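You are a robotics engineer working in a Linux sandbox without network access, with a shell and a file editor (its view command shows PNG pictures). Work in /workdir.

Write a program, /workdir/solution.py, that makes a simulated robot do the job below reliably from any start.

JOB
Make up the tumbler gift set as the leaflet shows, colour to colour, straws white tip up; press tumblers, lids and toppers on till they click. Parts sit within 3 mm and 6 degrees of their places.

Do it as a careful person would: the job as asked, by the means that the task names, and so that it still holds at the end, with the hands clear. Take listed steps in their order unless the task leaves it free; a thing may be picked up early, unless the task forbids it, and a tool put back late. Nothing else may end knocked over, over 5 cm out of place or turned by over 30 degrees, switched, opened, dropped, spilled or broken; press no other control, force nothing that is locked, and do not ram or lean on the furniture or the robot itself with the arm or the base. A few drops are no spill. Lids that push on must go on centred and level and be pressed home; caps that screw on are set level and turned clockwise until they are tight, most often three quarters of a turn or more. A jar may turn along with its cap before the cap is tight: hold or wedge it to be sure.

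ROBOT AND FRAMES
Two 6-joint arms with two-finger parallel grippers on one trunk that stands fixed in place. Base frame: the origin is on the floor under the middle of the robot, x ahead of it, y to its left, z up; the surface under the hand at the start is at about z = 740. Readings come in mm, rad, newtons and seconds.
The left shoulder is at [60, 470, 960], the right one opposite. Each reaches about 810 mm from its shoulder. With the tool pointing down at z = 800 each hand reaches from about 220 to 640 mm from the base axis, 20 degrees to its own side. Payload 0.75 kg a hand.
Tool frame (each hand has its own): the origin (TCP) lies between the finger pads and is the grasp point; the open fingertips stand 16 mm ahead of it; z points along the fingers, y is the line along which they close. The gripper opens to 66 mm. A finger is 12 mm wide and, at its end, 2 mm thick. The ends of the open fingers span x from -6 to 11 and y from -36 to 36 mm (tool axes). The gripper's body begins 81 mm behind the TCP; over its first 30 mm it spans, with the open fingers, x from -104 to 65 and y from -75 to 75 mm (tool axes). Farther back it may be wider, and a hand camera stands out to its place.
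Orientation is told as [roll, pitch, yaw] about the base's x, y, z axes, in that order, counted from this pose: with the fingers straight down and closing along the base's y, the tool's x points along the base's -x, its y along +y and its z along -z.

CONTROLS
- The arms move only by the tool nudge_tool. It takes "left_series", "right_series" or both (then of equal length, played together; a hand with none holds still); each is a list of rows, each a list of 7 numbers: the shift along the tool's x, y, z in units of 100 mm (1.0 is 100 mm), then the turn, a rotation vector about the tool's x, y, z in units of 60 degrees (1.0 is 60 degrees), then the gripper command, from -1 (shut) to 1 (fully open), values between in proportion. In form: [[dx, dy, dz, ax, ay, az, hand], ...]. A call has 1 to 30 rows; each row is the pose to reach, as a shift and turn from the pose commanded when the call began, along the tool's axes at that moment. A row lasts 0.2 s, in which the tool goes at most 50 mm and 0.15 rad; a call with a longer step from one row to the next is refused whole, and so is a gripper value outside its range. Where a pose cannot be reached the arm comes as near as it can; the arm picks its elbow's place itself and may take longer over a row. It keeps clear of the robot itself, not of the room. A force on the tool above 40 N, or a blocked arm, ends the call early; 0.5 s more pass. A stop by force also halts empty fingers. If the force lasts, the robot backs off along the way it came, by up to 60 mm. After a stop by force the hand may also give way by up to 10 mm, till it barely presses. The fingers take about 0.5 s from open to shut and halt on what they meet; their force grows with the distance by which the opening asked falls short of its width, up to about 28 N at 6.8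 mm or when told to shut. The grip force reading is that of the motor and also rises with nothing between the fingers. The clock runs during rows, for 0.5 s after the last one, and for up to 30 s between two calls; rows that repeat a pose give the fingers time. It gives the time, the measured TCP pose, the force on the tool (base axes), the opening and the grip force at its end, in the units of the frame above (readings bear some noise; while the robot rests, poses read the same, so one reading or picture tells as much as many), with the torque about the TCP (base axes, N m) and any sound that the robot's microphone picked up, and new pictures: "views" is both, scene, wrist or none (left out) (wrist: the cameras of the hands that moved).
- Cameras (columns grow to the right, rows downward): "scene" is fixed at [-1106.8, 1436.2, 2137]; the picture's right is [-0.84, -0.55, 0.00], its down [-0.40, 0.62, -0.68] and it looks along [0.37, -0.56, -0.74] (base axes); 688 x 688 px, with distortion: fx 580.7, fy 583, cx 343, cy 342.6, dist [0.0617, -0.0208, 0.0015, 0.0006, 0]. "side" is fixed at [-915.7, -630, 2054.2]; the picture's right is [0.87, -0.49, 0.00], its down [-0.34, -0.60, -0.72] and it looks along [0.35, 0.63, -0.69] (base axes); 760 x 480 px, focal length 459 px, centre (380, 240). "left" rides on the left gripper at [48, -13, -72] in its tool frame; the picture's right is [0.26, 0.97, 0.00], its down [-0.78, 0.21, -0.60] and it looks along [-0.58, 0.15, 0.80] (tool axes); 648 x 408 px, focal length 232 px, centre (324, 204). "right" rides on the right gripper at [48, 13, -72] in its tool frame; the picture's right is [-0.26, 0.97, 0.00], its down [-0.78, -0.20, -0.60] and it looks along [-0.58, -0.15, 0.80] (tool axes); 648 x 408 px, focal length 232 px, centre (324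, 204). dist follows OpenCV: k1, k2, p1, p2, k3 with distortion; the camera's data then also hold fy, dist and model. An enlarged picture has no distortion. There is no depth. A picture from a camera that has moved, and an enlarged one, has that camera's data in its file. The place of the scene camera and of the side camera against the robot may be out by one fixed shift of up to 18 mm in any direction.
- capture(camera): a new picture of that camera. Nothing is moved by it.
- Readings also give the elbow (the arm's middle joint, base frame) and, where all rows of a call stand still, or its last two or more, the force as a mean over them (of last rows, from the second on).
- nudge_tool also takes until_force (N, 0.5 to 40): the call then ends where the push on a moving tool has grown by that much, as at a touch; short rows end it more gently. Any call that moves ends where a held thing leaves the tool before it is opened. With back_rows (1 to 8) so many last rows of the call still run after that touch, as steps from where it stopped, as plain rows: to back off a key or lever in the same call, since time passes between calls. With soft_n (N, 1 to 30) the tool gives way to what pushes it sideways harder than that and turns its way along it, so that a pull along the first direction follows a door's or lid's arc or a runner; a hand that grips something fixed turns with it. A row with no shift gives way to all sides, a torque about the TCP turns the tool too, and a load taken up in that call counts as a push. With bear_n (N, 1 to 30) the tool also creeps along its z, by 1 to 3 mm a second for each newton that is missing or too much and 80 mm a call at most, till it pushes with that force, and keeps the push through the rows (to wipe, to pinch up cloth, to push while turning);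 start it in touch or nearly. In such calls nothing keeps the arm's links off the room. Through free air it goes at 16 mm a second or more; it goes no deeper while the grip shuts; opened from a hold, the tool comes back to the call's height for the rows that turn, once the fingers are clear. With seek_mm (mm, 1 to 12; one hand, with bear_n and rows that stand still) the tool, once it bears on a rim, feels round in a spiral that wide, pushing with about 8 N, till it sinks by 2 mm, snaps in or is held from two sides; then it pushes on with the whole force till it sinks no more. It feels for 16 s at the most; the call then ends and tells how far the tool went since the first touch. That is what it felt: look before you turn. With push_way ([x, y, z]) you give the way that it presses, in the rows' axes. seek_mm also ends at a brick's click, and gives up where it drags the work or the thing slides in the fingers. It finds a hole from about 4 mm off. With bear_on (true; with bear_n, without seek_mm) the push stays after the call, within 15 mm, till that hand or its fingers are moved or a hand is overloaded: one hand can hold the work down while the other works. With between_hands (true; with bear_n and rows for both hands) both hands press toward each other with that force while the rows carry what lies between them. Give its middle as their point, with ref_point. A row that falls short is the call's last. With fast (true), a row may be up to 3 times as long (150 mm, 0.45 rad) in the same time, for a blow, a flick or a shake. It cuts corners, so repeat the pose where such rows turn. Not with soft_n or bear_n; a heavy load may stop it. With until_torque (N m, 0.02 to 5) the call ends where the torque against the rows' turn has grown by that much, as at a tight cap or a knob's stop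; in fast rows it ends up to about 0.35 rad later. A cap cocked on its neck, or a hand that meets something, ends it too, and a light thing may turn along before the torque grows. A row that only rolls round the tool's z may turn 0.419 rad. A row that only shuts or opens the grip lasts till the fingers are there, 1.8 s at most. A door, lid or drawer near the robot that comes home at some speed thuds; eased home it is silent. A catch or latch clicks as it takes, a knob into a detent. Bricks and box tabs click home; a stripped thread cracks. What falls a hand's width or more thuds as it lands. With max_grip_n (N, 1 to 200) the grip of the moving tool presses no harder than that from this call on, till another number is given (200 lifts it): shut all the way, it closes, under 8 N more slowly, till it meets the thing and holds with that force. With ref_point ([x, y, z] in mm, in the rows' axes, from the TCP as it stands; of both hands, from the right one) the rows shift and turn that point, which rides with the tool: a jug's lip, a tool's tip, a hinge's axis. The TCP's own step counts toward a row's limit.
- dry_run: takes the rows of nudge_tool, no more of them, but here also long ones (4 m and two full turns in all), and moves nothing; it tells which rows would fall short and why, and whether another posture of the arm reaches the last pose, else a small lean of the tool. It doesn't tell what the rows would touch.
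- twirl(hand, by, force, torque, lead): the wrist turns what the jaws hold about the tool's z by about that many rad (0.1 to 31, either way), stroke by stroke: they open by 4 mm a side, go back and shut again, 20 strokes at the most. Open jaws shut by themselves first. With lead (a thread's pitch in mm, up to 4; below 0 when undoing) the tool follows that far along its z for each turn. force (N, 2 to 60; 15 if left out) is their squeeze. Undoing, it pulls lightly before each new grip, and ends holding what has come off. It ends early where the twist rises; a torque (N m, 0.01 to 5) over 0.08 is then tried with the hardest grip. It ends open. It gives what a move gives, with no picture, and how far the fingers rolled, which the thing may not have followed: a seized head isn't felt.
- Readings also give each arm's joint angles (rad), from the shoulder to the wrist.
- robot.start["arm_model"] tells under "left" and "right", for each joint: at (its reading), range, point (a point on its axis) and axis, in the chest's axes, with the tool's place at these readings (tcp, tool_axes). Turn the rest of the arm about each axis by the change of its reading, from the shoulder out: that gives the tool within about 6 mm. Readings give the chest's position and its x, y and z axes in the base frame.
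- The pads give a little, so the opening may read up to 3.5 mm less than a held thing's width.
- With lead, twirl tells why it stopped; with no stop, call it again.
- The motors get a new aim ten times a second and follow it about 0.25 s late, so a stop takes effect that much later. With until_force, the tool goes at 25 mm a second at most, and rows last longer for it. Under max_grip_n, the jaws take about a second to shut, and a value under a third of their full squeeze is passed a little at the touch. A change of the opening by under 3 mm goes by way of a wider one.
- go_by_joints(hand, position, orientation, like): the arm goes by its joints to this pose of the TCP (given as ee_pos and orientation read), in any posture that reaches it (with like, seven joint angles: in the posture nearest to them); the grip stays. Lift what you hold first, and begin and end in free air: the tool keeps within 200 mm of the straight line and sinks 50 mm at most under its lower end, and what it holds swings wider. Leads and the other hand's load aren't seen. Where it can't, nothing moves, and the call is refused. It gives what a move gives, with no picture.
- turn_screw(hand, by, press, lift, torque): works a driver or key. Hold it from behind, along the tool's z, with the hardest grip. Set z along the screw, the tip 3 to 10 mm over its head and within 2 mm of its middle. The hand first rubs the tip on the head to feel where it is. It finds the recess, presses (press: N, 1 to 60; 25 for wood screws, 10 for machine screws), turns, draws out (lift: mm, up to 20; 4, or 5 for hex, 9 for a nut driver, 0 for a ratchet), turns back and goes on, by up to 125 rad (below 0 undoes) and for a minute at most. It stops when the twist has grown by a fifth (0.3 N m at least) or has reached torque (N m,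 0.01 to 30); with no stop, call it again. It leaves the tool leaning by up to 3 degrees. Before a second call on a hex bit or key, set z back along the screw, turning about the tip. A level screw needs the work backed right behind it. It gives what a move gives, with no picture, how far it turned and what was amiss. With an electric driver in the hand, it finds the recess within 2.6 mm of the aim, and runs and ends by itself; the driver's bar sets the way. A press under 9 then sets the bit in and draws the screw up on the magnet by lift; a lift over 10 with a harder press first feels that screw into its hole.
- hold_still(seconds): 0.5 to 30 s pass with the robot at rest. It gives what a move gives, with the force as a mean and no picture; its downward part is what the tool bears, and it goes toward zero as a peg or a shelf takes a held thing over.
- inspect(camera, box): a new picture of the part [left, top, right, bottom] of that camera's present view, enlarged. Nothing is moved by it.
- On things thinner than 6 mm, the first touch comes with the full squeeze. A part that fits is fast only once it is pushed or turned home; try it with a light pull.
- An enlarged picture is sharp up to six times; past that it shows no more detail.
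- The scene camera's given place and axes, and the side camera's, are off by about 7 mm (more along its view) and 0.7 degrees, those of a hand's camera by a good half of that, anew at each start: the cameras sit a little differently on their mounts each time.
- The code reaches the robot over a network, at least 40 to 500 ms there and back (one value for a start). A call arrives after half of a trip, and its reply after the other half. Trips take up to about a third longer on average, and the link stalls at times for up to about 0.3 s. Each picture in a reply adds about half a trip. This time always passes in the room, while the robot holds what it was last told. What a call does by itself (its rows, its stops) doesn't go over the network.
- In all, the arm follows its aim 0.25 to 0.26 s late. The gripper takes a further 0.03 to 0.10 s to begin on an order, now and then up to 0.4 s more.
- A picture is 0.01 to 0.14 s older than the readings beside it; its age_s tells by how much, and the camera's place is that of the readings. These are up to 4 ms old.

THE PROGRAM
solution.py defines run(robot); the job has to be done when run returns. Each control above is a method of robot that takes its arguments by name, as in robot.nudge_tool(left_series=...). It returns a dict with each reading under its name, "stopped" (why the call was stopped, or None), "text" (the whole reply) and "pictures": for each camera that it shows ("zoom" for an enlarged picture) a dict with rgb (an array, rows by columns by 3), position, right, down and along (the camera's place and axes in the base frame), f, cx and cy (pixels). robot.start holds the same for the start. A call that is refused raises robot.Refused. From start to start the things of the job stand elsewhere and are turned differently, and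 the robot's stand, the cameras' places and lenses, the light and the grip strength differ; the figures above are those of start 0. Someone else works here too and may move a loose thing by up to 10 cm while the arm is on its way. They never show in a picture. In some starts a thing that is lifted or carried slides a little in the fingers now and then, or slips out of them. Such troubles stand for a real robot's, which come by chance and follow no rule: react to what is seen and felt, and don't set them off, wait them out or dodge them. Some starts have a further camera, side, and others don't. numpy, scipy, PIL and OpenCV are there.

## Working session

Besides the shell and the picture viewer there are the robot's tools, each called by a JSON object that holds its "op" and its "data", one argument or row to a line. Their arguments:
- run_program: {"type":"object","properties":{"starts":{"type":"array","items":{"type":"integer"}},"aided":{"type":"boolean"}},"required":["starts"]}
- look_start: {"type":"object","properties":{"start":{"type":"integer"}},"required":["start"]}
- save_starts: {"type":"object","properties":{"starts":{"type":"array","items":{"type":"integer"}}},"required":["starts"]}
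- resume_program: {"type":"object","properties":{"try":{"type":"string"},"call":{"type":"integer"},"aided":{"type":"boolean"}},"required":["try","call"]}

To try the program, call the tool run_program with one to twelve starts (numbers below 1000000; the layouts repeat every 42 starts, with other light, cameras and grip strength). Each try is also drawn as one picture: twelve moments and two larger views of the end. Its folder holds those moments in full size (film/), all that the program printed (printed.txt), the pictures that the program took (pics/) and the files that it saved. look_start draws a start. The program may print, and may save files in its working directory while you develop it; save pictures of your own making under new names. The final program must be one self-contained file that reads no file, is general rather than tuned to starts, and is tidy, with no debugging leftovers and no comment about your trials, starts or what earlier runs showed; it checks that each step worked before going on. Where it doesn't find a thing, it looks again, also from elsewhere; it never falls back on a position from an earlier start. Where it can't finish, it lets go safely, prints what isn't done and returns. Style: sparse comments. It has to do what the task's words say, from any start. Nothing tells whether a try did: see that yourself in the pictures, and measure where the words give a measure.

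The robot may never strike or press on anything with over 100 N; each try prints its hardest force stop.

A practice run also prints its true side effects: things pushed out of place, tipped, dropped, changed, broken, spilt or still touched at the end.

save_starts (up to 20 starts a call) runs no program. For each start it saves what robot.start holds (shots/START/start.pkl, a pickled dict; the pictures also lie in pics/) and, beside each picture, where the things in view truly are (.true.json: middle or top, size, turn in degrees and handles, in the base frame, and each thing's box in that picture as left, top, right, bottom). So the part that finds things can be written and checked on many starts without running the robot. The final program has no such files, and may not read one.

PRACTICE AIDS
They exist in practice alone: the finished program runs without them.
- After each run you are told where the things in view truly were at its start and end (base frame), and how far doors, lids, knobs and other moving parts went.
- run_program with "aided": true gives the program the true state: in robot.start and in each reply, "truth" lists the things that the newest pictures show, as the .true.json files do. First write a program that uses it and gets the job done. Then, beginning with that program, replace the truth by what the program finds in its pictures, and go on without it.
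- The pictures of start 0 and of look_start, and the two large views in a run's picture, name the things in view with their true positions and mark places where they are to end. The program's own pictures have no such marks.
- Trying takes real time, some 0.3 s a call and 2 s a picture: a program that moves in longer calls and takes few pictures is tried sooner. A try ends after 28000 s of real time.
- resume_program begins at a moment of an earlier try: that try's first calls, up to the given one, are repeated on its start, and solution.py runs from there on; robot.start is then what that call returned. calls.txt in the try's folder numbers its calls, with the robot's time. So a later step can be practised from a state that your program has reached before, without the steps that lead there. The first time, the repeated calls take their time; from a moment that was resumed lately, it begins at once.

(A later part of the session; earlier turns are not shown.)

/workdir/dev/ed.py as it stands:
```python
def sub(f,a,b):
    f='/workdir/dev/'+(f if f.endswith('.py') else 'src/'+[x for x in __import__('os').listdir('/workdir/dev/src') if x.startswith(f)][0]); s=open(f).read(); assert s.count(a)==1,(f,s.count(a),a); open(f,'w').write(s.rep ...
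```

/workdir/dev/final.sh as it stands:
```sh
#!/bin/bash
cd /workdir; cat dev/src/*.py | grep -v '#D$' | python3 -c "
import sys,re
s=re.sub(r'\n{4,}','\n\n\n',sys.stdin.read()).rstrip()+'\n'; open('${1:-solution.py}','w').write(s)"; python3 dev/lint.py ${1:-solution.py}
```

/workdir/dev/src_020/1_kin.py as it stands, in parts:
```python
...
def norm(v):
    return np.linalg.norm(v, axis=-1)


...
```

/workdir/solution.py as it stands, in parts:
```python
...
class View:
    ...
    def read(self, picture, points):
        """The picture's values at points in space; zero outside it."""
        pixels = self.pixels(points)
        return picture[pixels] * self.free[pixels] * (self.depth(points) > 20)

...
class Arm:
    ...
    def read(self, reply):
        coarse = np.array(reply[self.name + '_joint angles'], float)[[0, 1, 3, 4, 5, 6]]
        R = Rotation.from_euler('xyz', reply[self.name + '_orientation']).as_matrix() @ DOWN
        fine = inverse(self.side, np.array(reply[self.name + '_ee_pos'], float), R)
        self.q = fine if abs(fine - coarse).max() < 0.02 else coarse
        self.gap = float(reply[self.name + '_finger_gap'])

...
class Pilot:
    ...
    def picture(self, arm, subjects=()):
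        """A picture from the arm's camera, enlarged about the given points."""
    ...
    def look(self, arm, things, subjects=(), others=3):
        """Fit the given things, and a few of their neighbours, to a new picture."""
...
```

```bash
cd /workdir && sed -n 843,1042p solution.py; grep -n "view = self.picture(arm, subjects)" -A3 dev/src/6_scout.py
```

```text
        seen = view.read(clear, points).mean(1)
        score[likely] *= ramp(view.read(clear * pictures[look], points).mean(1) / np.maximum(seen, 0.7), 0.15, 1)
        weight[likely] *= seen
    return score, weight


def votes(views, kind, colour, solids):
    total, weights = 0, 0.25
    for view in views:
        score, weight = evidence(view, kind, colour, solids)
        weight = cv2.blur(weight, (3, 3))
        total += weight * (0.8 * cv2.dilate(score, np.ones((3, 3))) + 0.2 * cv2.blur(score, (3, 3)))
        weights += weight
    return total / weights


def peaks(field, count):
    found, field = [], field.copy()
    for _ in range(count):
        at = np.unravel_index(field.argmax(), field.shape)
        found.append((field[at], GROUND[at]))
        field[norm(GROUND - GROUND[at]) < 30] = 0
    return found


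def find_stand(view):
    """Score, colours in order, middle and yaw of the best row of three rings in a picture."""
    rings = {colour: peaks(cv2.blur(evidence(view, 'ring', colour)[0], (3, 3)), 2) for colour in COLOURS}
    best = 0.0, None, None, None
    for k in range(3):
        colours = COLOURS[k:] + COLOURS[:k]
        for (a, first), (b, middle), (c, last) in itertools.product(*(rings[colour] for colour in colours)):
            askew = norm((first + last) / 2 - middle) / 20 + abs(norm(last - first) - 2 * RING_PITCH) / 70
            score = (a * b * c) ** (1 / 3) * (1 - askew ** 2)
            if score > best[0]:
                best = score, colours, (first + middle + last) / 3, bearing(last - first)
    return best


def surround(points, reach):
    return (np.reshape(points, (-1, 1, 3)) + reach * np.vstack([np.eye(3), -np.eye(3)])).reshape(-1, 3)


class Traces:
    """What some pictures show of one part's colour, apart from the things that are known."""

    def __init__(self, thing, views, point, scene):
        self.thing, self.layers = thing, []
        alike = [p + piece_points(piece, 2) @ R.T for other, (p, R), _ in scene for piece in other.pieces
                 if piece.paint == thing.colour or piece.paint == 'swirl' and other.colour == thing.colour]
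        solids = [solid for *_, solid in scene]
        for view in views:
            telling = unclaimed(view, alike)
            gap = {'tumbler': 30, 'lid': 48}.get(thing.kind, 0) * view.f / max(norm(point - view.p), 150)
            paint = closed(view.tint(thing.colour) * telling, gap)
            telling *= np.maximum(unclaimed(view, solids), paint)
            self.layers.append((view, paint * telling, telling))

    def share(self, points, blur=0, normals=None, pool=()):
        """How far the pictures agree that points have the colour."""
        hits, seen = 0, 0.5
        for view, paint, telling in self.layers:
            facing = 1 if normals is None else ((view.p - points) * normals).sum(-1) > 0
            paint = np.minimum(cv2.dilate(paint, np.ones((blur, blur))), telling) if blur else paint
            hits, seen = hits + facing * view.read(paint, points), seen + facing * view.read(telling, points)
        return hits.sum(pool) / seen.sum(pool)

    def rays(self, blob):
        """Origins and directions of lines of sight through the patches of colour that lie over a blob."""
        origins, rays, reach = [], [], self.thing.height + self.thing.radius
        for view, paint, _ in self.layers:
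            patches = ndimage.label(ndimage.binary_dilation(paint > 0.5, iterations=2))[0] * (paint > 0.5)
            touched = np.unique(view.read(patches, surround(blob, self.thing.radius / 2)))
            rows, columns = np.nonzero(np.isin(patches, touched[touched > 0]))
            sight = unit(np.c_[(np.c_[columns, rows] - view.centre) / view.f, np.ones(len(rows))]) @ view.R.T
            sight = sight[norm(np.cross(blob.mean(0) - view.p, sight)) < reach]
            rays += list(np.random.default_rng(0).permutation(sight)[:min(len(sight) // 4, 70)])
            origins += [view.p] * (len(rays) - len(origins))
        return np.reshape(origins, (-1, 3)), np.reshape(rays, (-1, 3))

    def rate(self, middles, axes, origins, rays):
        """How well the part would lie within its colour, and cover it, at each of these middles and axes."""
        thing, turned = self.thing, np.swapaxes(frame(axes), 1, 2)
        pieces = [piece for piece in thing.pieces if piece.paint in (thing.colour, 'swirl')]
        body = np.vstack([piece_points(piece._replace(foot=piece.foot + 1.5, top=piece.top - 1.5),
                                       -2 - piece.bevel_top / 2, 8, int(piece.top - piece.foot) // 20 + 2)
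                          for piece in pieces])
        feet = middles - axes * thing.height / 2
        points = feet[:, None] + body @ turned
        inside = self.share(points, 0, body * [1, 1, 0] @ turned if thing.kind == 'tumbler' else None, 1)
        covered = np.any([np.isfinite(entries(origins - feet[:, None], rays, axes[:, None], 0, piece.radius + 1.5,
                                              piece.foot - 1, piece.top + 1)) for piece in pieces], 0)
        lowest = points[..., 2].min(1)
        return (inside * (0.3 + 0.7 * covered.sum(1) / max(len(rays), 1))
                - 0.05 * abs(axes[:, 2]) * norm(axes[:, :2]) - ramp(lowest, TABLE - 3, TABLE - 25))

    def poses(self, blob):
        """Ratings, middles and axes of the part within a blob of points, for each way that it may lie."""
        chance, found, size = np.random.default_rng(0), [], self.thing.height
        longest, sights = np.linalg.svd(blob - blob.mean(0), full_matrices=False)[2][0], self.rays(blob)
        for facing in np.vstack([UP, -UP, longest, -longest, spin(2, np.arange(6) * np.pi / 3)[..., 0]]):
            middles = (blob.mean(0) + blob[chance.integers(len(blob), size=10)]) / 2
            axes = np.tile(facing, (10, 1))
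            for noise in 0.7 ** np.arange(8):
                shifts, turns = chance.normal(size=(2, 10, 16, 3)) * noise * (np.arange(16) > 0)[:, None]
                slides = axes[:, None] * chance.normal(size=(10, 16, 1)) * noise * size / 8
                middles = (middles[:, None] + 6 * shifts + slides).reshape(-1, 3)
                axes = unit(axes[:, None] + turns * min(0.2, 20 / size)).reshape(-1, 3)
                ratings = self.rate(middles, axes, *sights) - (axes @ facing < 0.7)
                best = np.argsort(-ratings)[:10]
                middles, axes = middles[best], axes[best]
            found.append((ratings.max(), middles.mean(0), unit(axes.mean(0))))
        found.sort(key=lambda pose: -pose[0])
        found = [pose for i, pose in enumerate(found) if pose[0] > found[0][0] - 0.1
                 and all(pose[2] @ earlier[2] < 0.94 for earlier in found[:i])][:5]
        for rating, middle, axis in found[:]:
            rest = np.r_[middle[:2], TABLE + 2 + (size / 2 if abs(axis[2]) > 0.7 else self.thing.radius)]
            square = unit(axis * (UP if abs(axis[2]) > 0.7 else 1 - UP))
            if 3 < norm(rest - middle) + norm(square - axis) * size / 2 < 8 + size / 5:
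                found.append((rating, rest, square))
        return found


def openness(view, p, R):
    """How far a picture bears out which end of a boot is open: the closed end is evenly shaded."""
    facing = unit(view.p - p - 13 * R[:, 2]) @ R[:, 2]
    spokes = spin(2, np.arange(24) * np.pi / 12)[:, None, :, 0] * np.arange(0, 26, 1.5)[:, None]
    shades = view.read(cv2.GaussianBlur(view.image.mean(2), (0, 0), 1), p + (spokes + 26 * (facing > 0) * UP) @ R.T)
    return facing * np.clip(np.median(np.ptp(np.log(shades + 1), axis=1)) / 0.04 - 2, -1, 1) * shades.all(1).mean()


def blobs(voxels, field):
    """The connected parts of a field as arrays of their strongest points, the strongest first."""
    labels = ndimage.label(field, np.ones((3, 3, 3)))[0][field > 0]
    voxels, field = voxels[field > 0], field[field > 0]
    parts = [(field[labels == k], voxels[labels == k]) for k in np.flatnonzero(np.bincount(labels) > 3)]
    return [points[values > values.max() - 0.12] for values, points in sorted(parts, key=lambda part: -part[0].max())]


def cores(mask, gap, width):
    """The stretches of a mask that are so wide, once its narrow gaps are closed."""
    return ndimage.maximum_filter(ndimage.minimum_filter(ndimage.maximum_filter(mask, gap), gap + width - 1), width)


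class Terrain:
    """Whatever else is on the table, as heights over a grid."""

    STEP = 2 * CELL
    SPOTS = GROUND[::2, ::2]
    LEVELS = TABLE + 2 + STEP * np.arange(56)
    VOXELS = (SPOTS[:, :, None] + np.outer(LEVELS - LEVELS[0], UP)).astype(np.float32)

    def __init__(self, heights, bare):
        self.bare = bare
        solid = self.LEVELS <= heights[..., None]
        outside, inside = (ndimage.distance_transform_edt(part).astype(np.float32) for part in (~solid, solid))
        self.distances = self.STEP * (outside - inside)

    def bare_around(self):
        """How far the ground is bare about each spot."""
        return self.STEP * ndimage.distance_transform_edt(np.pad(self.bare, 1))[1:-1, 1:-1]

    def clearance(self, points):
        cells = np.moveaxis(points - self.SPOTS[0, 0], -1, 0) / self.STEP
        beside = np.maximum(-cells[0], 0) * self.STEP
        return ndimage.map_coordinates(self.distances, cells, order=1, mode='nearest') + beside - self.STEP / 2

    @classmethod
    def unseen(cls):
        return cls(np.where(cls.SPOTS[..., 0] > 620, TABLE + 300, TABLE + 190), np.zeros(cls.SPOTS.shape[:2], bool))

    @classmethod
    def carved(cls, views, solids):
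        """Bare ground shows no edges; on the rest, things rise as far as the pictures agree on colour or black."""
        shown = np.zeros_like(cls.VOXELS)
        for view in views:
            image, clear = cv2.GaussianBlur(view.image, (0, 0), 0.8), unclaimed(view, solids) * view.free
            high, light = image.max(2), np.percentile(image.mean(2), 90)
            ink = (np.ptp(image, axis=2) > 0.25 * high + 8) | (high < 0.28 * light)
            edges = np.hypot(*np.gradient(np.log(image.mean(2) + 10))) > 0.035
            layers = np.dstack([clear, clear * ndimage.maximum_filter(ink, 3), clear * (ink | edges)])
            for total, slab in zip(shown, cls.VOXELS):
                depth = view.depth(slab)[..., None]
                total += sample(layers, view.project(slab)) * ramp(depth, 750, 450) * (depth > 40)
        seen, marked, edged = shown[..., 0], shown[..., 1], shown[:, :, 0, 2]
        taken = np.zeros(edged.shape, np.uint8)
        for solid in solids:
            cells = np.rint((solid - cls.SPOTS[0, 0])[:, 1::-1] / cls.STEP).astype(np.int32)
            cv2.fillConvexPoly(taken, cv2.convexHull(cells), 1)
        busy = (edged > 0.3 * seen[:, :, 0] - 0.1) & ~ndimage.binary_dilation(taken, iterations=2)
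        bulky = cores(busy, 3, 9)
        solid = (ndimage.uniform_filter(1.0 * (marked > 0.72 * seen + 0.5), 2) > 0.6) & bulky[..., None]
        heights = np.where(solid, cls.LEVELS, cls.LEVELS[0]).max(2).clip(max=TABLE + 240)
        tall = ndimage.maximum_filter(np.where(heights > TABLE + 110, heights + 20, 0), (13, 23)) * cores(busy, 7, 9)
        heights = np.max([ndimage.maximum_filter(heights, 3) * bulky, tall, TABLE + 2 + 6 * busy], 0)
        return cls(heights, heights < TABLE + 3)


# ---------------------------------------------------------------- moving the soft arms

46:        view = self.picture(arm, subjects)
47-        DBG.look(self, view, [])  #D
48-        return [view]
49-
```

```bash
cd /workdir && python3 - <<'E'
exec(open('/workdir/dev/ed.py').read())
sub('6','''        view = self.picture(arm, subjects)
        DBG.look(self, view, [])  #D
        return [view]
''','''        view = self.picture(arm, subjects); DBG.look(self, view, []); return [view]  #D
        return [self.picture(arm, subjects)]
''')
E
dev/final.sh; python3 - <<'E'
import importlib.util
s=importlib.util.spec_from_file_location('s','/workdir/solution.py'); m=importlib.util.module_from_spec(s); s.loader.exec_module(m); print(m.run)
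E
rm -rf __pycache__; cp solution.py dev/final_021.py; md5sum solution.py; tail -8 solution.py
```

```text
unused local carved {'total'}
2463 lines
<function run at 0x7f4d8c6d6020>
a378726418ba0c0af007a82cc0cf4f24  solution.py


def run(robot):
    job = Job(robot)
    job.assemble()
    job.withdraw()
    missing = [str(thing) for thing in job.parts.values() if not thing.seated]
    print(f'Not done; not in place: {", ".join(missing)}.' if missing else 'The gift set is made up.')
```

{"op": "run_program", "data": {
  "starts": [30,31,32,33,34,35]
}}

```text
start 30: the program ran to its end; ended at 1044 s after 560 calls; force stops 0; side effects: none; picture: runs/021_start30/film.png
truly, at the start (base frame, mm): gift stand middle [488.0, -3.0, 755.0], turned -82.0 degrees; pink boot middle [451.0, 188.0, 757.0], turned -113.0 degrees; pink straw middle [435.0, -326.0, 826.0], turned -90.0 degrees; teal boot middle [546.0, 208.0, 757.0], turned -88.0 degrees; teal straw middle [530.0, -326.0, 826.0], turned -90.0 degrees; purple boot middle [355.0, 302.0, 757.0], turned -78.0 degrees; purple straw middle [340.0, -326.0, 826.0], turned -90.0 degrees; pink skinny tumbler middle [533.0, 284.0, 809.0], turned 2.0 degrees; pink straw lid middle [440.0, -494.0, 749.0], turned -119.0 degrees; pink straw topper middle [368.0, -121.0, 752.0], turned 92.0 degrees; teal skinny tumbler middle [294.0, 73.0, 805.0], turned 14.0 degrees; teal straw lid middle [323.0, -40.0, 749.0], turned -89.0 degrees; teal straw topper middle [604.0, -213.0, 752.0], turned -150.0 degrees; purple skinny tumbler middle [467.0, 408.0, 805.0], turned -23.0 degrees; purple straw lid middle [690.0, -304.0, 749.0], turned -58.0 degrees; purple straw topper middle [369.0, -207.0, 756.0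], turned -118.0 degrees
truly, at the end (base frame, mm): gift stand middle [488.0, -3.0, 755.0], turned -82.0 degrees; pink boot middle [483.0, 82.0, 775.0], turned -112.0 degrees; pink straw middle [484.0, 82.0, 861.0], turned -140.0 degrees; teal boot middle [495.0, -2.0, 775.0], turned -178.0 degrees; teal straw middle [494.0, -2.0, 861.0], turned -89.0 degrees; purple boot middle [506.0, -87.0, 775.0], turned 159.0 degrees; purple straw middle [506.0, -87.0, 861.0], turned -99.0 degrees; pink skinny tumbler middle [483.0, 82.0, 831.0], turned -16.0 degrees; pink straw lid middle [483.0, 82.0, 897.0], turned -147.0 degrees; pink straw topper middle [484.0, 82.0, 946.0], turned 112.0 degrees; teal skinny tumbler middle [495.0, -2.0, 831.0], turned -4.0 degrees; teal straw lid middle [495.0, -1.0, 897.0], turned -132.0 degrees; teal straw topper middle [495.0, -1.0, 946.0], turned -100.0 degrees; purple skinny tumbler middle [506.0, -87.0, 831.0], turned -104.0 degrees; purple straw lid middle [506.0, -87.0, 897.0], turned -18.0 degrees; purple straw topper middle [506.0, -87.0, 946.0], turned -178.0 degrees
the teal lid is not where it was
The gift set is made up.

start 31: the program ran to its end; ended at 1037 s after 535 calls; force stops 0; side effects: none; picture: runs/021_start31/film.png
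truly, at the start (base frame, mm): gift stand middle [475.0, 0.0, 755.0], turned -90.0 degrees; pink boot middle [353.0, 98.0, 753.0], turned -2.0 degrees; pink straw middle [435.0, -326.0, 826.0], turned -90.0 degrees; teal boot middle [662.0, 324.0, 753.0], turned 108.0 degrees; teal straw middle [530.0, -326.0, 826.0], turned -90.0 degrees; purple boot middle [318.0, 287.0, 757.0], turned 164.0 degrees; purple straw middle [340.0, -326.0, 826.0], turned -90.0 degrees; pink skinny tumbler middle [404.0, 197.0, 809.0], turned -82.0 degrees; pink straw lid middle [389.0, -200.0, 753.0], turned 117.0 degrees; pink straw topper middle [398.0, -342.0, 756.0], turned -21.0 degrees; teal skinny tumbler middle [373.0, 402.0, 805.0], turned -66.0 degrees; teal straw lid middle [585.0, -73.0, 749.0], turned -104.0 degrees; teal straw topper middle [638.0, -346.0, 752.0], turned -136.0 degrees; purple skinny tumbler middle [495.0, 402.0, 805.0], turned 93.0 degrees; purple straw lid middle [299.0, -414.0, 749.0], turned -103.0 degrees; purple straw topper middle [357.0, -61.0, 752.0], turned -133.0 degrees
truly, at the end (base frame, mm): gift stand middle [475.0, 0.0, 755.0], turned -90.0 degrees; pink boot middle [482.0, 87.0, 775.0], turned 39.0 degrees; pink straw middle [483.0, 88.0, 861.0], turned 20.0 degrees; teal boot middle [481.0, 0.0, 775.0], turned 29.0 degrees; teal straw middle [480.0, 0.0, 861.0], turned -20.0 degrees; purple boot middle [481.0, -87.0, 775.0], turned 65.0 degrees; purple straw middle [480.0, -87.0, 861.0], turned -52.0 degrees; pink skinny tumbler middle [482.0, 87.0, 831.0], turned -82.0 degrees; pink straw lid middle [482.0, 87.0, 897.0], turned -144.0 degrees; pink straw topper middle [482.0, 87.0, 946.0], turned -51.0 degrees; teal skinny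 tumbler middle [481.0, 0.0, 831.0], turned -77.0 degrees; teal straw lid middle [481.0, 0.0, 897.0], turned -104.0 degrees; teal straw topper middle [481.0, 0.0, 946.0], turned -66.0 degrees; purple skinny tumbler middle [481.0, -87.0, 831.0], turned -16.0 degrees; purple straw lid middle [481.0, -87.0, 897.0], turned 17.0 degrees; purple straw topper middle [480.0, -87.0, 946.0], turned -143.0 degrees
The gift set is made up.

start 32: the program ran to its end; ended at 1121 s after 581 calls; force stops 0; side effects: none; picture: runs/021_start32/film.png
truly, at the start (base frame, mm): gift stand middle [432.0, 41.0, 755.0], turned -89.0 degrees; pink boot middle [385.0, 264.0, 757.0], turned -90.0 degrees; pink straw middle [385.0, -276.0, 826.0], turned -90.0 degrees; teal boot middle [478.0, 309.0, 757.0], turned -45.0 degrees; teal straw middle [480.0, -276.0, 826.0], turned -90.0 degrees; purple boot middle [299.0, 46.0, 753.0], turned 61.0 degrees; purple straw middle [290.0, -276.0, 826.0], turned -90.0 degrees; pink skinny tumbler middle [418.0, 462.0, 805.0], turned 159.0 degrees; pink straw lid middle [411.0, -145.0, 753.0], turned 75.0 degrees; pink straw topper middle [667.0, -193.0, 752.0], turned 24.0 degrees; teal skinny tumbler middle [313.0, 163.0, 805.0], turned -130.0 degrees; teal straw lid middle [311.0, -49.0, 749.0], turned 62.0 degrees; teal straw topper middle [446.0, -315.0, 753.0], turned -48.0 degrees; purple skinny tumbler middle [286.0, 324.0, 809.0], turned -125.0 degrees; purple straw lid middle [692.0, -332.0, 749.0], turned -100.0 degrees; purple straw topper middle [538.0, 51.0, 752.0], turned 47.0 degrees
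truly, at the end (base frame, mm): gift stand middle [432.0, 41.0, 755.0], turned -89.0 degrees; pink boot middle [437.0, 127.0, 775.0], turned -100.0 degrees; pink straw middle [438.0, 127.0, 861.0], turned 173.0 degrees; teal boot middle [439.0, 40.0, 775.0], turned -76.0 degrees; teal straw middle [440.0, 41.0, 861.0], turned -101.0 degrees; purple boot middle [441.0, -46.0, 775.0], turned 71.0 degrees; purple straw middle [441.0, -47.0, 861.0], turned -100.0 degrees; pink skinny tumbler middle [437.0, 127.0, 831.0], turned 119.0 degrees; pink straw lid middle [437.0, 127.0, 897.0], turned -24.0 degrees; pink straw topper middle [438.0, 127.0, 946.0], turned 4.0 degrees; teal skinny tumbler middle [439.0, 40.0, 831.0], turned -129.0 degrees; teal straw lid middle [439.0, 40.0, 897.0], turned 72.0 degrees; teal straw topper middle [439.0, 41.0, 946.0], turned 48.0 degrees; purple skinny tumbler middle [441.0, -46.0, 831.0], turned -179.0 degrees; purple straw lid middle [441.0, -46.0, 897.0], turned -60.0 degrees; purple straw topper middle [441.0, -46.0, 946.0], turned -13.0 degrees
The gift set is made up.

start 33: the program ran to its end; ended at 1111 s after 516 calls; force stops 0; side effects: none; picture: runs/021_start33/film.png
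truly, at the start (base frame, mm): gift stand middle [471.0, -6.0, 755.0], turned -94.0 degrees; pink boot middle [310.0, -24.0, 753.0], turned -66.0 degrees; pink straw middle [435.0, -326.0, 826.0], turned -90.0 degrees; teal boot middle [637.0, 338.0, 753.0], turned -60.0 degrees; teal straw middle [530.0, -326.0, 826.0], turned -90.0 degrees; purple boot middle [347.0, 96.0, 753.0], turned 40.0 degrees; purple straw middle [340.0, -326.0, 826.0], turned -90.0 degrees; pink skinny tumbler middle [489.0, 321.0, 809.0], turned -147.0 degrees; pink straw lid middle [439.0, -412.0, 749.0], turned -176.0 degrees; pink straw topper middle [385.0, -244.0, 756.0], turned 20.0 degrees; teal skinny tumbler middle [314.0, 324.0, 809.0], turned -31.0 degrees; teal straw lid middle [341.0, -425.0, 749.0], turned -30.0 degrees; teal straw topper middle [603.0, -309.0, 752.0], turned -27.0 degrees; purple skinny tumbler middle [537.0, 232.0, 809.0], turned -7.0 degrees; purple straw lid middle [525.0, -276.0, 753.0], turned -82.0 degrees; purple straw topper middle [570.0, -9.0, 752.0], turned -80.0 degrees
truly, at the end (base frame, mm): gift stand middle [471.0, -6.0, 755.0], turned -94.0 degrees; pink boot middle [484.0, 80.0, 775.0], turned -45.0 degrees; pink straw middle [484.0, 79.0, 861.0], turned 20.0 degrees; teal boot middle [477.0, -5.0, 775.0], turned -148.0 degrees; teal straw middle [477.0, -5.0, 861.0], turned -29.0 degrees; purple boot middle [471.0, -92.0, 775.0], turned 17.0 degrees; purple straw middle [471.0, -91.0, 861.0], turned -73.0 degrees; pink skinny tumbler middle [484.0, 80.0, 831.0], turned -167.0 degrees; pink straw lid middle [484.0, 80.0, 897.0], turned 155.0 degrees; pink straw topper middle [484.0, 80.0, 946.0], turned 130.0 degrees; teal skinny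 tumbler middle [477.0, -5.0, 831.0], turned -71.0 degrees; teal straw lid middle [477.0, -5.0, 897.0], turned -71.0 degrees; teal straw topper middle [477.0, -5.0, 946.0], turned 32.0 degrees; purple skinny tumbler middle [471.0, -92.0, 831.0], turned 91.0 degrees; purple straw lid middle [471.0, -92.0, 897.0], turned -142.0 degrees; purple straw topper middle [470.0, -92.0, 946.0], turned -91.0 degrees
The gift set is made up.

start 34: the program ran to its end; ended at 1408 s after 605 calls; force stops 0; side effects: none; picture: runs/021_start34/film.png
truly, at the start (base frame, mm): gift stand middle [499.0, 108.0, 755.0], turned -89.0 degrees; pink boot middle [452.0, 374.0, 757.0], turned -179.0 degrees; pink straw middle [421.0, -209.0, 826.0], turned -94.0 degrees; teal boot middle [733.0, 438.0, 753.0], turned -160.0 degrees; teal straw middle [516.0, -215.0, 826.0], turned -94.0 degrees; purple boot middle [309.0, 494.0, 753.0], turned 143.0 degrees; purple straw middle [327.0, -202.0, 826.0], turned -94.0 degrees; pink skinny tumbler middle [428.0, 505.0, 805.0], turned 59.0 degrees; pink straw lid middle [717.0, -219.0, 749.0], turned 44.0 degrees; pink straw topper middle [474.0, -217.0, 756.0], turned 95.0 degrees; teal skinny tumbler middle [532.0, 417.0, 809.0], turned -31.0 degrees; teal straw lid middle [356.0, 131.0, 749.0], turned 117.0 degrees; teal straw topper middle [598.0, 116.0, 752.0], turned -119.0 degrees; purple skinny tumbler middle [305.0, 221.0, 805.0], turned 11.0 degrees; purple straw lid middle [365.0, 40.0, 749.0], turned 134.0 degrees; purple straw topper middle [426.0, -277.0, 752.0], turned 90.0 degrees
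truly, at the end (base frame, mm): gift stand middle [499.0, 108.0, 755.0], turned -89.0 degrees; pink boot middle [505.0, 194.0, 775.0], turned 172.0 degrees; pink straw middle [505.0, 194.0, 861.0], turned -143.0 degrees; teal boot middle [506.0, 108.0, 775.0], turned -171.0 degrees; teal straw middle [506.0, 107.0, 861.0], turned -173.0 degrees; purple boot middle [507.0, 23.0, 775.0], turned 162.0 degrees; purple straw middle [507.0, 23.0, 861.0], turned -84.0 degrees; pink skinny tumbler middle [505.0, 194.0, 831.0], turned 29.0 degrees; pink straw lid middle [505.0, 194.0, 897.0], turned 136.0 degrees; pink straw topper middle [505.0, 194.0, 946.0], turned 83.0 degrees; teal skinny tumbler middle [506.0, 108.0, 831.0], turned -63.0 degrees; teal straw lid middle [506.0, 108.0, 897.0], turned 125.0 degrees; teal straw topper middle [506.0, 108.0, 946.0], turned -89.0 degrees; purple skinny tumbler middle [507.0, 23.0, 831.0], turned 30.0 degrees; purple straw lid middle [507.0, 23.0, 897.0], turned 95.0 degrees; purple straw topper middle [507.0, 23.0, 946.0], turned 40.0 degrees
the pink topper is not where it was
The gift set is made up.

start 35: the program ran to its end; ended at 953 s after 499 calls; force stops 0; side effects: none; picture: runs/021_start35/film.png
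truly, at the start (base frame, mm): gift stand middle [475.0, 0.0, 755.0], turned -90.0 degrees; pink boot middle [324.0, 298.0, 757.0], turned -115.0 degrees; pink straw middle [435.0, -326.0, 826.0], turned -90.0 degrees; teal boot middle [512.0, 222.0, 757.0], turned -90.0 degrees; teal straw middle [530.0, -326.0, 826.0], turned -90.0 degrees; purple boot middle [361.0, 102.0, 753.0], turned -162.0 degrees; purple straw middle [340.0, -326.0, 826.0], turned -90.0 degrees; pink skinny tumbler middle [350.0, 9.0, 805.0], turned 123.0 degrees; pink straw lid middle [315.0, -74.0, 749.0], turned -90.0 degrees; pink straw topper middle [370.0, -268.0, 756.0], turned 24.0 degrees; teal skinny tumbler middle [674.0, 374.0, 805.0], turned -11.0 degrees; teal straw lid middle [450.0, -264.0, 753.0], turned -116.0 degrees; teal straw topper middle [621.0, -241.0, 752.0], turned 121.0 degrees; purple skinny tumbler middle [586.0, 111.0, 805.0], turned 104.0 degrees; purple straw lid middle [462.0, -438.0, 749.0], turned -2.0 degrees; purple straw topper middle [303.0, -422.0, 752.0], turned -24.0 degrees
truly, at the end (base frame, mm): gift stand middle [475.0, 0.0, 755.0], turned -90.0 degrees; pink boot middle [482.0, 86.0, 775.0], turned 155.0 degrees; pink straw middle [482.0, 86.0, 861.0], turned 21.0 degrees; teal boot middle [482.0, -1.0, 775.0], turned -171.0 degrees; teal straw middle [481.0, 0.0, 861.0], turned -20.0 degrees; purple boot middle [480.0, -85.0, 775.0], turned -106.0 degrees; purple straw middle [480.0, -86.0, 861.0], turned -53.0 degrees; pink skinny tumbler middle [482.0, 86.0, 831.0], turned 142.0 degrees; pink straw lid middle [482.0, 86.0, 897.0], turned -59.0 degrees; pink straw topper middle [482.0, 86.0, 946.0], turned 134.0 degrees; teal skinny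 tumbler middle [482.0, -1.0, 831.0], turned -101.0 degrees; teal straw lid middle [482.0, -1.0, 897.0], turned -36.0 degrees; teal straw topper middle [481.0, 0.0, 946.0], turned 171.0 degrees; purple skinny tumbler middle [480.0, -85.0, 831.0], turned 166.0 degrees; purple straw lid middle [480.0, -85.0, 897.0], turned 28.0 degrees; purple straw topper middle [480.0, -86.0, 946.0], turned 86.0 degrees
The gift set is made up.
```

{"op": "run_program", "data": {
  "starts": [36,37,38,39,40,41]
}}

```text
start 36: the program ran to its end; ended at 1382 s after 596 calls; force stops 0; side effects: none; picture: runs/022_start36/film.png
truly, at the start (base frame, mm): gift stand middle [525.0, 100.0, 755.0], turned -90.0 degrees; pink boot middle [571.0, 487.0, 753.0], turned 16.0 degrees; pink straw middle [485.0, -226.0, 826.0], turned -90.0 degrees; teal boot middle [450.0, 497.0, 753.0], turned -112.0 degrees; teal straw middle [580.0, -226.0, 826.0], turned -90.0 degrees; purple boot middle [406.0, 170.0, 753.0], turned 89.0 degrees; purple straw middle [390.0, -226.0, 826.0], turned -90.0 degrees; pink skinny tumbler middle [697.0, 421.0, 805.0], turned 15.0 degrees; pink straw lid middle [468.0, -347.0, 749.0], turned -26.0 degrees; pink straw topper middle [654.0, -109.0, 752.0], turned -4.0 degrees; teal skinny tumbler middle [488.0, 316.0, 809.0], turned 127.0 degrees; teal straw lid middle [575.0, -156.0, 753.0], turned -17.0 degrees; teal straw topper middle [462.0, -83.0, 756.0], turned -48.0 degrees; purple skinny tumbler middle [632.0, 223.0, 805.0], turned -62.0 degrees; purple straw lid middle [396.0, 31.0, 749.0], turned 123.0 degrees; purple straw topper middle [593.0, -287.0, 752.0], turned 161.0 degrees
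truly, at the end (base frame, mm): gift stand middle [525.0, 100.0, 755.0], turned -90.0 degrees; pink boot middle [532.0, 185.0, 775.0], turned -37.0 degrees; pink straw middle [531.0, 185.0, 861.0], turned 118.0 degrees; teal boot middle [532.0, 100.0, 775.0], turned -123.0 degrees; teal straw middle [532.0, 99.0, 861.0], turned 11.0 degrees; purple boot middle [531.0, 13.0, 775.0], turned 128.0 degrees; purple straw middle [531.0, 13.0, 861.0], turned -10.0 degrees; pink skinny tumbler middle [532.0, 185.0, 831.0], turned -15.0 degrees; pink straw lid middle [532.0, 185.0, 897.0], turned 54.0 degrees; pink straw topper middle [532.0, 185.0, 946.0], turned 86.0 degrees; teal skinny tumbler middle [532.0, 100.0, 831.0], turned 108.0 degrees; teal straw lid middle [532.0, 100.0, 897.0], turned 74.0 degrees; teal straw topper middle [532.0, 99.0, 946.0], turned -58.0 degrees; purple skinny tumbler middle [531.0, 13.0, 831.0], turned -81.0 degrees; purple straw lid middle [531.0, 13.0, 897.0], turned 163.0 degrees; purple straw topper middle [531.0, 13.0, 946.0], turned -79.0 degrees
The gift set is made up.

start 37: the program ran to its end; ended at 996 s after 513 calls; force stops 0; side effects: none; picture: runs/022_start37/film.png
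truly, at the start (base frame, mm): gift stand middle [484.0, 96.0, 755.0], turned -94.0 degrees; pink boot middle [460.0, 393.0, 757.0], turned 170.0 degrees; pink straw middle [435.0, -226.0, 826.0], turned -90.0 degrees; teal boot middle [612.0, 467.0, 753.0], turned 9.0 degrees; teal straw middle [530.0, -226.0, 826.0], turned -90.0 degrees; purple boot middle [356.0, 189.0, 753.0], turned 121.0 degrees; purple straw middle [340.0, -226.0, 826.0], turned -90.0 degrees; pink skinny tumbler middle [543.0, 368.0, 809.0], turned 27.0 degrees; pink straw lid middle [354.0, 73.0, 749.0], turned 77.0 degrees; pink straw topper middle [593.0, 82.0, 752.0], turned -55.0 degrees; teal skinny tumbler middle [320.0, 349.0, 809.0], turned -67.0 degrees; teal straw lid middle [338.0, -171.0, 753.0], turned -74.0 degrees; teal straw topper middle [511.0, -118.0, 756.0], turned -157.0 degrees; purple skinny tumbler middle [342.0, 496.0, 805.0], turned -95.0 degrees; purple straw lid middle [349.0, -9.0, 749.0], turned 161.0 degrees; purple straw topper middle [494.0, -242.0, 756.0], turned -87.0 degrees
truly, at the end (base frame, mm): gift stand middle [484.0, 96.0, 755.0], turned -94.0 degrees; pink boot middle [496.0, 181.0, 775.0], turned 100.0 degrees; pink straw middle [496.0, 182.0, 861.0], turned -80.0 degrees; teal boot middle [490.0, 96.0, 775.0], turned 142.0 degrees; teal straw middle [490.0, 95.0, 861.0], turned -179.0 degrees; purple boot middle [485.0, 11.0, 775.0], turned 59.0 degrees; purple straw middle [484.0, 11.0, 861.0], turned -116.0 degrees; pink skinny tumbler middle [496.0, 181.0, 831.0], turned 8.0 degrees; pink straw lid middle [496.0, 181.0, 897.0], turned 97.0 degrees; pink straw topper middle [496.0, 182.0, 946.0], turned -16.0 degrees; teal skinny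 tumbler middle [490.0, 96.0, 831.0], turned -87.0 degrees; teal straw lid middle [490.0, 96.0, 897.0], turned -13.0 degrees; teal straw topper middle [490.0, 96.0, 946.0], turned -117.0 degrees; purple skinny tumbler middle [485.0, 11.0, 831.0], turned -175.0 degrees; purple straw lid middle [485.0, 11.0, 897.0], turned 172.0 degrees; purple straw topper middle [484.0, 11.0, 946.0], turned -107.0 degrees
The gift set is made up.

start 38: the program ran to its end; ended at 1296 s after 592 calls; force stops 0; side effects: none; picture: runs/022_start38/film.png
truly, at the start (base frame, mm): gift stand middle [497.0, -7.0, 755.0], turned -97.0 degrees; pink boot middle [304.0, 42.0, 753.0], turned 99.0 degrees; pink straw middle [435.0, -326.0, 826.0], turned -90.0 degrees; teal boot middle [489.0, 232.0, 757.0], turned 31.0 degrees; teal straw middle [530.0, -326.0, 826.0], turned -90.0 degrees; purple boot middle [631.0, 358.0, 753.0], turned 47.0 degrees; purple straw middle [340.0, -326.0, 826.0], turned -90.0 degrees; pink skinny tumbler middle [333.0, 212.0, 809.0], turned 174.0 degrees; pink straw lid middle [668.0, -370.0, 749.0], turned -110.0 degrees; pink straw topper middle [556.0, -394.0, 752.0], turned 15.0 degrees; teal skinny tumbler middle [416.0, 416.0, 805.0], turned 171.0 degrees; teal straw lid middle [441.0, -529.0, 749.0], turned 86.0 degrees; teal straw topper middle [505.0, -178.0, 756.0], turned 133.0 degrees; purple skinny tumbler middle [711.0, 258.0, 805.0], turned -157.0 degrees; purple straw lid middle [360.0, -192.0, 753.0], turned -21.0 degrees; purple straw topper middle [314.0, -35.0, 752.0], turned 1.0 degrees
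truly, at the end (base frame, mm): gift stand middle [497.0, -7.0, 755.0], turned -97.0 degrees; pink boot middle [513.0, 77.0, 775.0], turned 116.0 degrees; pink straw middle [513.0, 78.0, 861.0], turned 170.0 degrees; teal boot middle [503.0, -8.0, 775.0], turned -19.0 degrees; teal straw middle [504.0, -9.0, 861.0], turned -91.0 degrees; purple boot middle [494.0, -93.0, 775.0], turned 40.0 degrees; purple straw middle [494.0, -93.0, 861.0], turned -101.0 degrees; pink skinny tumbler middle [513.0, 77.0, 831.0], turned 164.0 degrees; pink straw lid middle [513.0, 77.0, 897.0], turned -40.0 degrees; pink straw topper middle [513.0, 77.0, 946.0], turned 25.0 degrees; teal skinny tumbler middle [503.0, -8.0, 831.0], turned 92.0 degrees; teal straw lid middle [503.0, -8.0, 897.0], turned 75.0 degrees; teal straw topper middle [503.0, -8.0, 946.0], turned 83.0 degrees; purple skinny tumbler middle [494.0, -93.0, 831.0], turned -138.0 degrees; purple straw lid middle [494.0, -93.0, 897.0], turned -40.0 degrees; purple straw topper middle [494.0, -93.0, 946.0], turned -49.0 degrees
the purple boot is not where it was
The gift set is made up.

start 39: the program ran to its end; ended at 1015 s after 537 calls; force stops 0; side effects: none; picture: runs/022_start39/film.png
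truly, at the start (base frame, mm): gift stand middle [425.0, 50.0, 755.0], turned -90.0 degrees; pink boot middle [553.0, 369.0, 753.0], turned -169.0 degrees; pink straw middle [374.0, -270.0, 826.0], turned -92.0 degrees; teal boot middle [384.0, 254.0, 757.0], turned 120.0 degrees; teal straw middle [469.0, -273.0, 826.0], turned -92.0 degrees; purple boot middle [303.0, 120.0, 753.0], turned -167.0 degrees; purple straw middle [279.0, -266.0, 826.0], turned -92.0 degrees; pink skinny tumbler middle [471.0, 344.0, 809.0], turned -92.0 degrees; pink straw lid middle [287.0, 14.0, 749.0], turned -160.0 degrees; pink straw topper middle [554.0, -143.0, 752.0], turned -142.0 degrees; teal skinny tumbler middle [416.0, 450.0, 805.0], turned 174.0 degrees; teal straw lid middle [375.0, -423.0, 749.0], turned 96.0 degrees; teal straw topper middle [493.0, -229.0, 756.0], turned -136.0 degrees; purple skinny tumbler middle [376.0, 348.0, 809.0], turned -92.0 degrees; purple straw lid middle [537.0, -11.0, 749.0], turned -124.0 degrees; purple straw topper middle [397.0, -349.0, 752.0], turned -36.0 degrees
truly, at the end (base frame, mm): gift stand middle [425.0, 50.0, 755.0], turned -90.0 degrees; pink boot middle [431.0, 137.0, 775.0], turned 102.0 degrees; pink straw middle [431.0, 138.0, 861.0], turned 17.0 degrees; teal boot middle [430.0, 50.0, 775.0], turned 130.0 degrees; teal straw middle [430.0, 51.0, 861.0], turned -101.0 degrees; purple boot middle [432.0, -35.0, 775.0], turned 173.0 degrees; purple straw middle [431.0, -36.0, 861.0], turned -62.0 degrees; pink skinny tumbler middle [431.0, 137.0, 831.0], turned -122.0 degrees; pink straw lid middle [431.0, 137.0, 897.0], turned -160.0 degrees; pink straw topper middle [431.0, 137.0, 946.0], turned 157.0 degrees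; teal skinny tumbler middle [430.0, 50.0, 831.0], turned 124.0 degrees; teal straw lid middle [430.0, 50.0, 897.0], turned -145.0 degrees; teal straw topper middle [430.0, 50.0, 946.0], turned -156.0 degrees; purple skinny tumbler middle [432.0, -35.0, 831.0], turned -142.0 degrees; purple straw lid middle [432.0, -35.0, 897.0], turned -144.0 degrees; purple straw topper middle [431.0, -35.0, 946.0], turned -26.0 degrees
The gift set is made up.

start 40: the program ran to its end; ended at 1217 s after 556 calls; force stops 0; side effects: none; picture: runs/022_start40/film.png
truly, at the start (base frame, mm): gift stand middle [477.0, -5.0, 755.0], turned -88.0 degrees; pink boot middle [314.0, 96.0, 753.0], turned 173.0 degrees; pink straw middle [424.0, -322.0, 826.0], turned -92.0 degrees; teal boot middle [452.0, 405.0, 753.0], turned -44.0 degrees; teal straw middle [519.0, -325.0, 826.0], turned -92.0 degrees; purple boot middle [341.0, 202.0, 757.0], turned -88.0 degrees; purple straw middle [329.0, -318.0, 826.0], turned -92.0 degrees; pink skinny tumbler middle [341.0, 277.0, 809.0], turned 95.0 degrees; pink straw lid middle [710.0, -363.0, 749.0], turned -172.0 degrees; pink straw topper middle [375.0, -119.0, 752.0], turned 75.0 degrees; teal skinny tumbler middle [335.0, 388.0, 805.0], turned -159.0 degrees; teal straw lid middle [522.0, -194.0, 753.0], turned 12.0 degrees; teal straw topper middle [316.0, -177.0, 756.0], turned 66.0 degrees; purple skinny tumbler middle [470.0, 286.0, 809.0], turned 8.0 degrees; purple straw lid middle [454.0, -473.0, 749.0], turned 6.0 degrees; purple straw topper middle [469.0, -412.0, 752.0], turned 38.0 degrees
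truly, at the end (base frame, mm): gift stand middle [477.0, -5.0, 755.0], turned -88.0 degrees; pink boot middle [480.0, 80.0, 775.0], turned -166.0 degrees; pink straw middle [480.0, 80.0, 861.0], turned -141.0 degrees; teal boot middle [483.0, -6.0, 775.0], turned 152.0 degrees; teal straw middle [483.0, -5.0, 861.0], turned -83.0 degrees; purple boot middle [486.0, -92.0, 775.0], turned 178.0 degrees; purple straw middle [486.0, -93.0, 861.0], turned -110.0 degrees; pink skinny tumbler middle [480.0, 80.0, 831.0], turned 87.0 degrees; pink straw lid middle [480.0, 80.0, 897.0], turned -145.0 degrees; pink straw topper middle [478.0, 81.0, 946.0], turned 95.0 degrees; teal skinny tumbler middle [483.0, -6.0, 831.0], turned -157.0 degrees; teal straw lid middle [483.0, -6.0, 897.0], turned 2.0 degrees; teal straw topper middle [483.0, -6.0, 946.0], turned 96.0 degrees; purple skinny tumbler middle [486.0, -92.0, 831.0], turned -52.0 degrees; purple straw lid middle [486.0, -92.0, 897.0], turned 22.0 degrees; purple straw topper middle [486.0, -92.0, 946.0], turned 87.0 degrees
The gift set is made up.

start 41: the program ran to its end; ended at 913 s after 488 calls; force stops 0; side effects: none; picture: runs/022_start41/film.png
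truly, at the start (base frame, mm): gift stand middle [438.0, -55.0, 755.0], turned -159.0 degrees; pink boot middle [479.0, 99.0, 757.0], turned -156.0 degrees; pink straw middle [435.0, -426.0, 826.0], turned -90.0 degrees; teal boot middle [467.0, 303.0, 753.0], turned -120.0 degrees; teal straw middle [530.0, -426.0, 826.0], turned -90.0 degrees; purple boot middle [382.0, 100.0, 757.0], turned 176.0 degrees; purple straw middle [340.0, -426.0, 826.0], turned -90.0 degrees; pink skinny tumbler middle [472.0, 204.0, 809.0], turned 154.0 degrees; pink straw lid middle [682.0, -379.0, 749.0], turned 179.0 degrees; pink straw topper middle [470.0, -357.0, 756.0], turned 42.0 degrees; teal skinny tumbler middle [326.0, 218.0, 809.0], turned 138.0 degrees; teal straw lid middle [363.0, -203.0, 749.0], turned 95.0 degrees; teal straw topper middle [303.0, -325.0, 756.0], turned -161.0 degrees; purple skinny tumbler middle [665.0, 212.0, 805.0], turned 147.0 degrees; purple straw lid middle [466.0, -207.0, 749.0], turned -28.0 degrees; purple straw topper middle [588.0, -183.0, 752.0], turned 73.0 degrees
truly, at the end (base frame, mm): gift stand middle [438.0, -55.0, 755.0], turned -159.0 degrees; pink boot middle [521.0, -29.0, 775.0], turned 135.0 degrees; pink straw middle [522.0, -29.0, 861.0], turned -18.0 degrees; teal boot middle [440.0, -61.0, 775.0], turned -148.0 degrees; teal straw middle [439.0, -61.0, 861.0], turned -50.0 degrees; purple boot middle [360.0, -92.0, 775.0], turned 157.0 degrees; purple straw middle [359.0, -92.0, 861.0], turned -37.0 degrees; pink skinny tumbler middle [521.0, -29.0, 831.0], turned 174.0 degrees; pink straw lid middle [521.0, -29.0, 897.0], turned -122.0 degrees; pink straw topper middle [522.0, -29.0, 946.0], turned 132.0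 degrees; teal skinny tumbler middle [440.0, -61.0, 831.0], turned 168.0 degrees; teal straw lid middle [440.0, -61.0, 897.0], turned 166.0 degrees; teal straw topper middle [439.0, -61.0, 946.0], turned -52.0 degrees; purple skinny tumbler middle [360.0, -92.0, 831.0], turned 107.0 degrees; purple straw lid middle [360.0, -92.0, 897.0], turned -8.0 degrees; purple straw topper middle [360.0, -92.0, 946.0], turned 102.0 degrees
The gift set is made up.
```

```bash
cd /workdir && md5sum solution.py dev/final_021.py runs/021_start30/solution.py runs/022_start41/solution.py; ls runs/022_start40 runs/022_start40/film; for d in runs/021_* runs/022_*; do echo "$d: $(tr '\n' '|' < $d/printed.txt | cut -c1-200)"; done; ls runs/022_start40/pics | sort -n | tail -12; head -c 600 runs/022_start40/film/$(ls runs/022_start40/film | grep json | tail -1) 2>/dev/null
```

```text
a378726418ba0c0af007a82cc0cf4f24  solution.py
a378726418ba0c0af007a82cc0cf4f24  dev/final_021.py
a378726418ba0c0af007a82cc0cf4f24  runs/021_start30/solution.py
a378726418ba0c0af007a82cc0cf4f24  runs/022_start41/solution.py
runs/022_start40:
calls.txt
film
film.png
pics
printed.txt
solution.py

runs/022_start40/film:
00_0s.png
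01_44s.png
02_76s.png
03_155s.png
04_222s.png
05_282s.png
06_397s.png
07_490s.png
08_676s.png
09_933s.png
10_1041s.png
11_1217s.png
runs/021_start30: the teal lid is not where it was|The gift set is made up.|
runs/021_start31: The gift set is made up.|
runs/021_start32: The gift set is made up.|
runs/021_start33: The gift set is made up.|
runs/021_start34: the pink topper is not where it was|The gift set is made up.|
runs/021_start35: The gift set is made up.|
runs/022_start36: The gift set is made up.|
runs/022_start37: The gift set is made up.|
runs/022_start38: the purple boot is not where it was|The gift set is made up.|
runs/022_start39: The gift set is made up.|
runs/022_start40: The gift set is made up.|
runs/022_start41: The gift set is made up.|
595_zoom.json
595_zoom.png
598_zoom.json
598_zoom.png
600_zoom.json
600_zoom.png
602_zoom.json
602_zoom.png
604_zoom.json
604_zoom.png
607_zoom.json
607_zoom.png
```

```bash
cd /workdir && cat > dev/ends.py <<'E'
import numpy as np
# stand x y yaw | per colour (pink, teal, purple): boot, tumbler, lid, straw, topper (x y), from the runs' true end positions
D={
30:((488,-3,-82),[[483,82,483,82,483,82,484,82,484,82],[495,-2,495,-2,495,-1,494,-2,495,-1],[506,-87,506,-87,506,-87,506,-87,506,-87]]),
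31:((475,0,-90),[[482,87,482,87,482,87,483,88,482,87],[481,0,481,0,481,0,480,0,481,0],[481,-87,481,-87,481,-87,480,-87,480,-87]]),
32:((432,41,-89),[[437,127,437,127,437,127,438,127,438,127],[439,40,439,40,439,40,440,41,439,41],[441,-46,441,-46,441,-46,441,-47,441,-46]]),
33:((471,-6,-94),[[484,80,484,80,484,80,484,79,484,80],[477,-5,477,-5,477,-5,477,-5,477,-5],[471,-92,471,-92,471,-92,471,-91,470,-92]]),
34:((499,108,-89),[[505,194]*5,[506,108,506,108,506,108,506,107,506,108],[507,23]*5]),
35:((475,0,-90),[[482,86]*5,[482,-1,482,-1,482,-1,481,0,481,0],[480,-85,480,-85,480,-85,480,-86,480,-86]]),
36:((525,100,-90),[[532,185,532,185,532,185,531,185,532,185],[532,100,532,100,532,100,532,99,532,99],[531,13]*5]),
37:((484,96,-94),[[496,181,496,181,496,181,496,182,496,182],[490,96,490,96,490,96,490,95,490,96],[485,11,485,11,485,11,484,11,484,11]]),
38:((497,-7,-97),[[513,77,513,77,513,77,513,78,513,77],[503,-8,503,-8,503,-8,504,-9,503,-8],[494,-93]*5]),
39:((425,50,-90),[[431,137,431,137,431,137,431,138,431,137],[430,50,430,50,430,50,430,51,430,50],[432,-35,432,-35,432,-35,431,-36,431,-35]]),
40:((477,-5,-88),[[480,80,480,80,480,80,480,80,478,81],[483,-6,483,-6,483,-6,483,-5,483,-6],[486,-92,486,-92,486,-92,486,-93,486,-92]]),
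41:((438,-55,-159),[[521,-29,521,-29,521,-29,522,-29,522,-29],[440,-61,440,-61,440,-61,439,-61,439,-61],[360,-92,360,-92,360,-92,359,-92,360,-92]]),
}
for n,((x,y,a),P) in D.items():
    a=np.radians(a); ex=np.array([np.cos(a),np.sin(a)]); ey=np.array([-ex[1],ex[0]])
    P=np.array(P,float).reshape(3,5,2); ring=np.array([[x,y]+6*ey+86*k*ex for k in(-1,0,1)])
    print(n,'max off ring %.1f'%np.linalg.norm(P-ring[:,None],axis=2).max(),' max off own lid %.1f'%np.linalg.norm(P-P[:,2:3],axis=2).max())
E
python3 dev/ends.py; python3 - <<'E'
import glob,os,cv2,numpy as np
ims=[]
for d in sorted(glob.glob('/workdir/runs/02[12]_start*')):
    fs=sorted(glob.glob(d+'/pics/*.png'),key=lambda f:int(os.path.basename(f).split('_')[0]))
    im=cv2.resize(cv2.imread(fs[-2]),(520,328))[::-1,::-1].copy()
    cv2.putText(im,d.split('start')[1],(5,24),0,.8,(0,255,255),2); ims.append(im)
cv2.imwrite('/workdir/pics/ends.png',np.vstack([np.hstack(ims[i:i+3]) for i in range(0,12,3)]))
E
```

```text
30 max off ring 2.3  max off own lid 1.4
31 max off ring 2.8  max off own lid 1.4
32 max off ring 2.6  max off own lid 1.4
33 max off ring 1.4  max off own lid 1.0
34 max off ring 1.5  max off own lid 1.0
35 max off ring 1.4  max off own lid 1.4
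36 max off ring 1.4  max off own lid 1.0
37 max off ring 1.6  max off own lid 1.0
38 max off ring 1.6  max off own lid 1.4
39 max off ring 2.0  max off own lid 1.4
40 max off ring 2.3  max off own lid 2.2
41 max off ring 1.7  max off own lid 1.0
```

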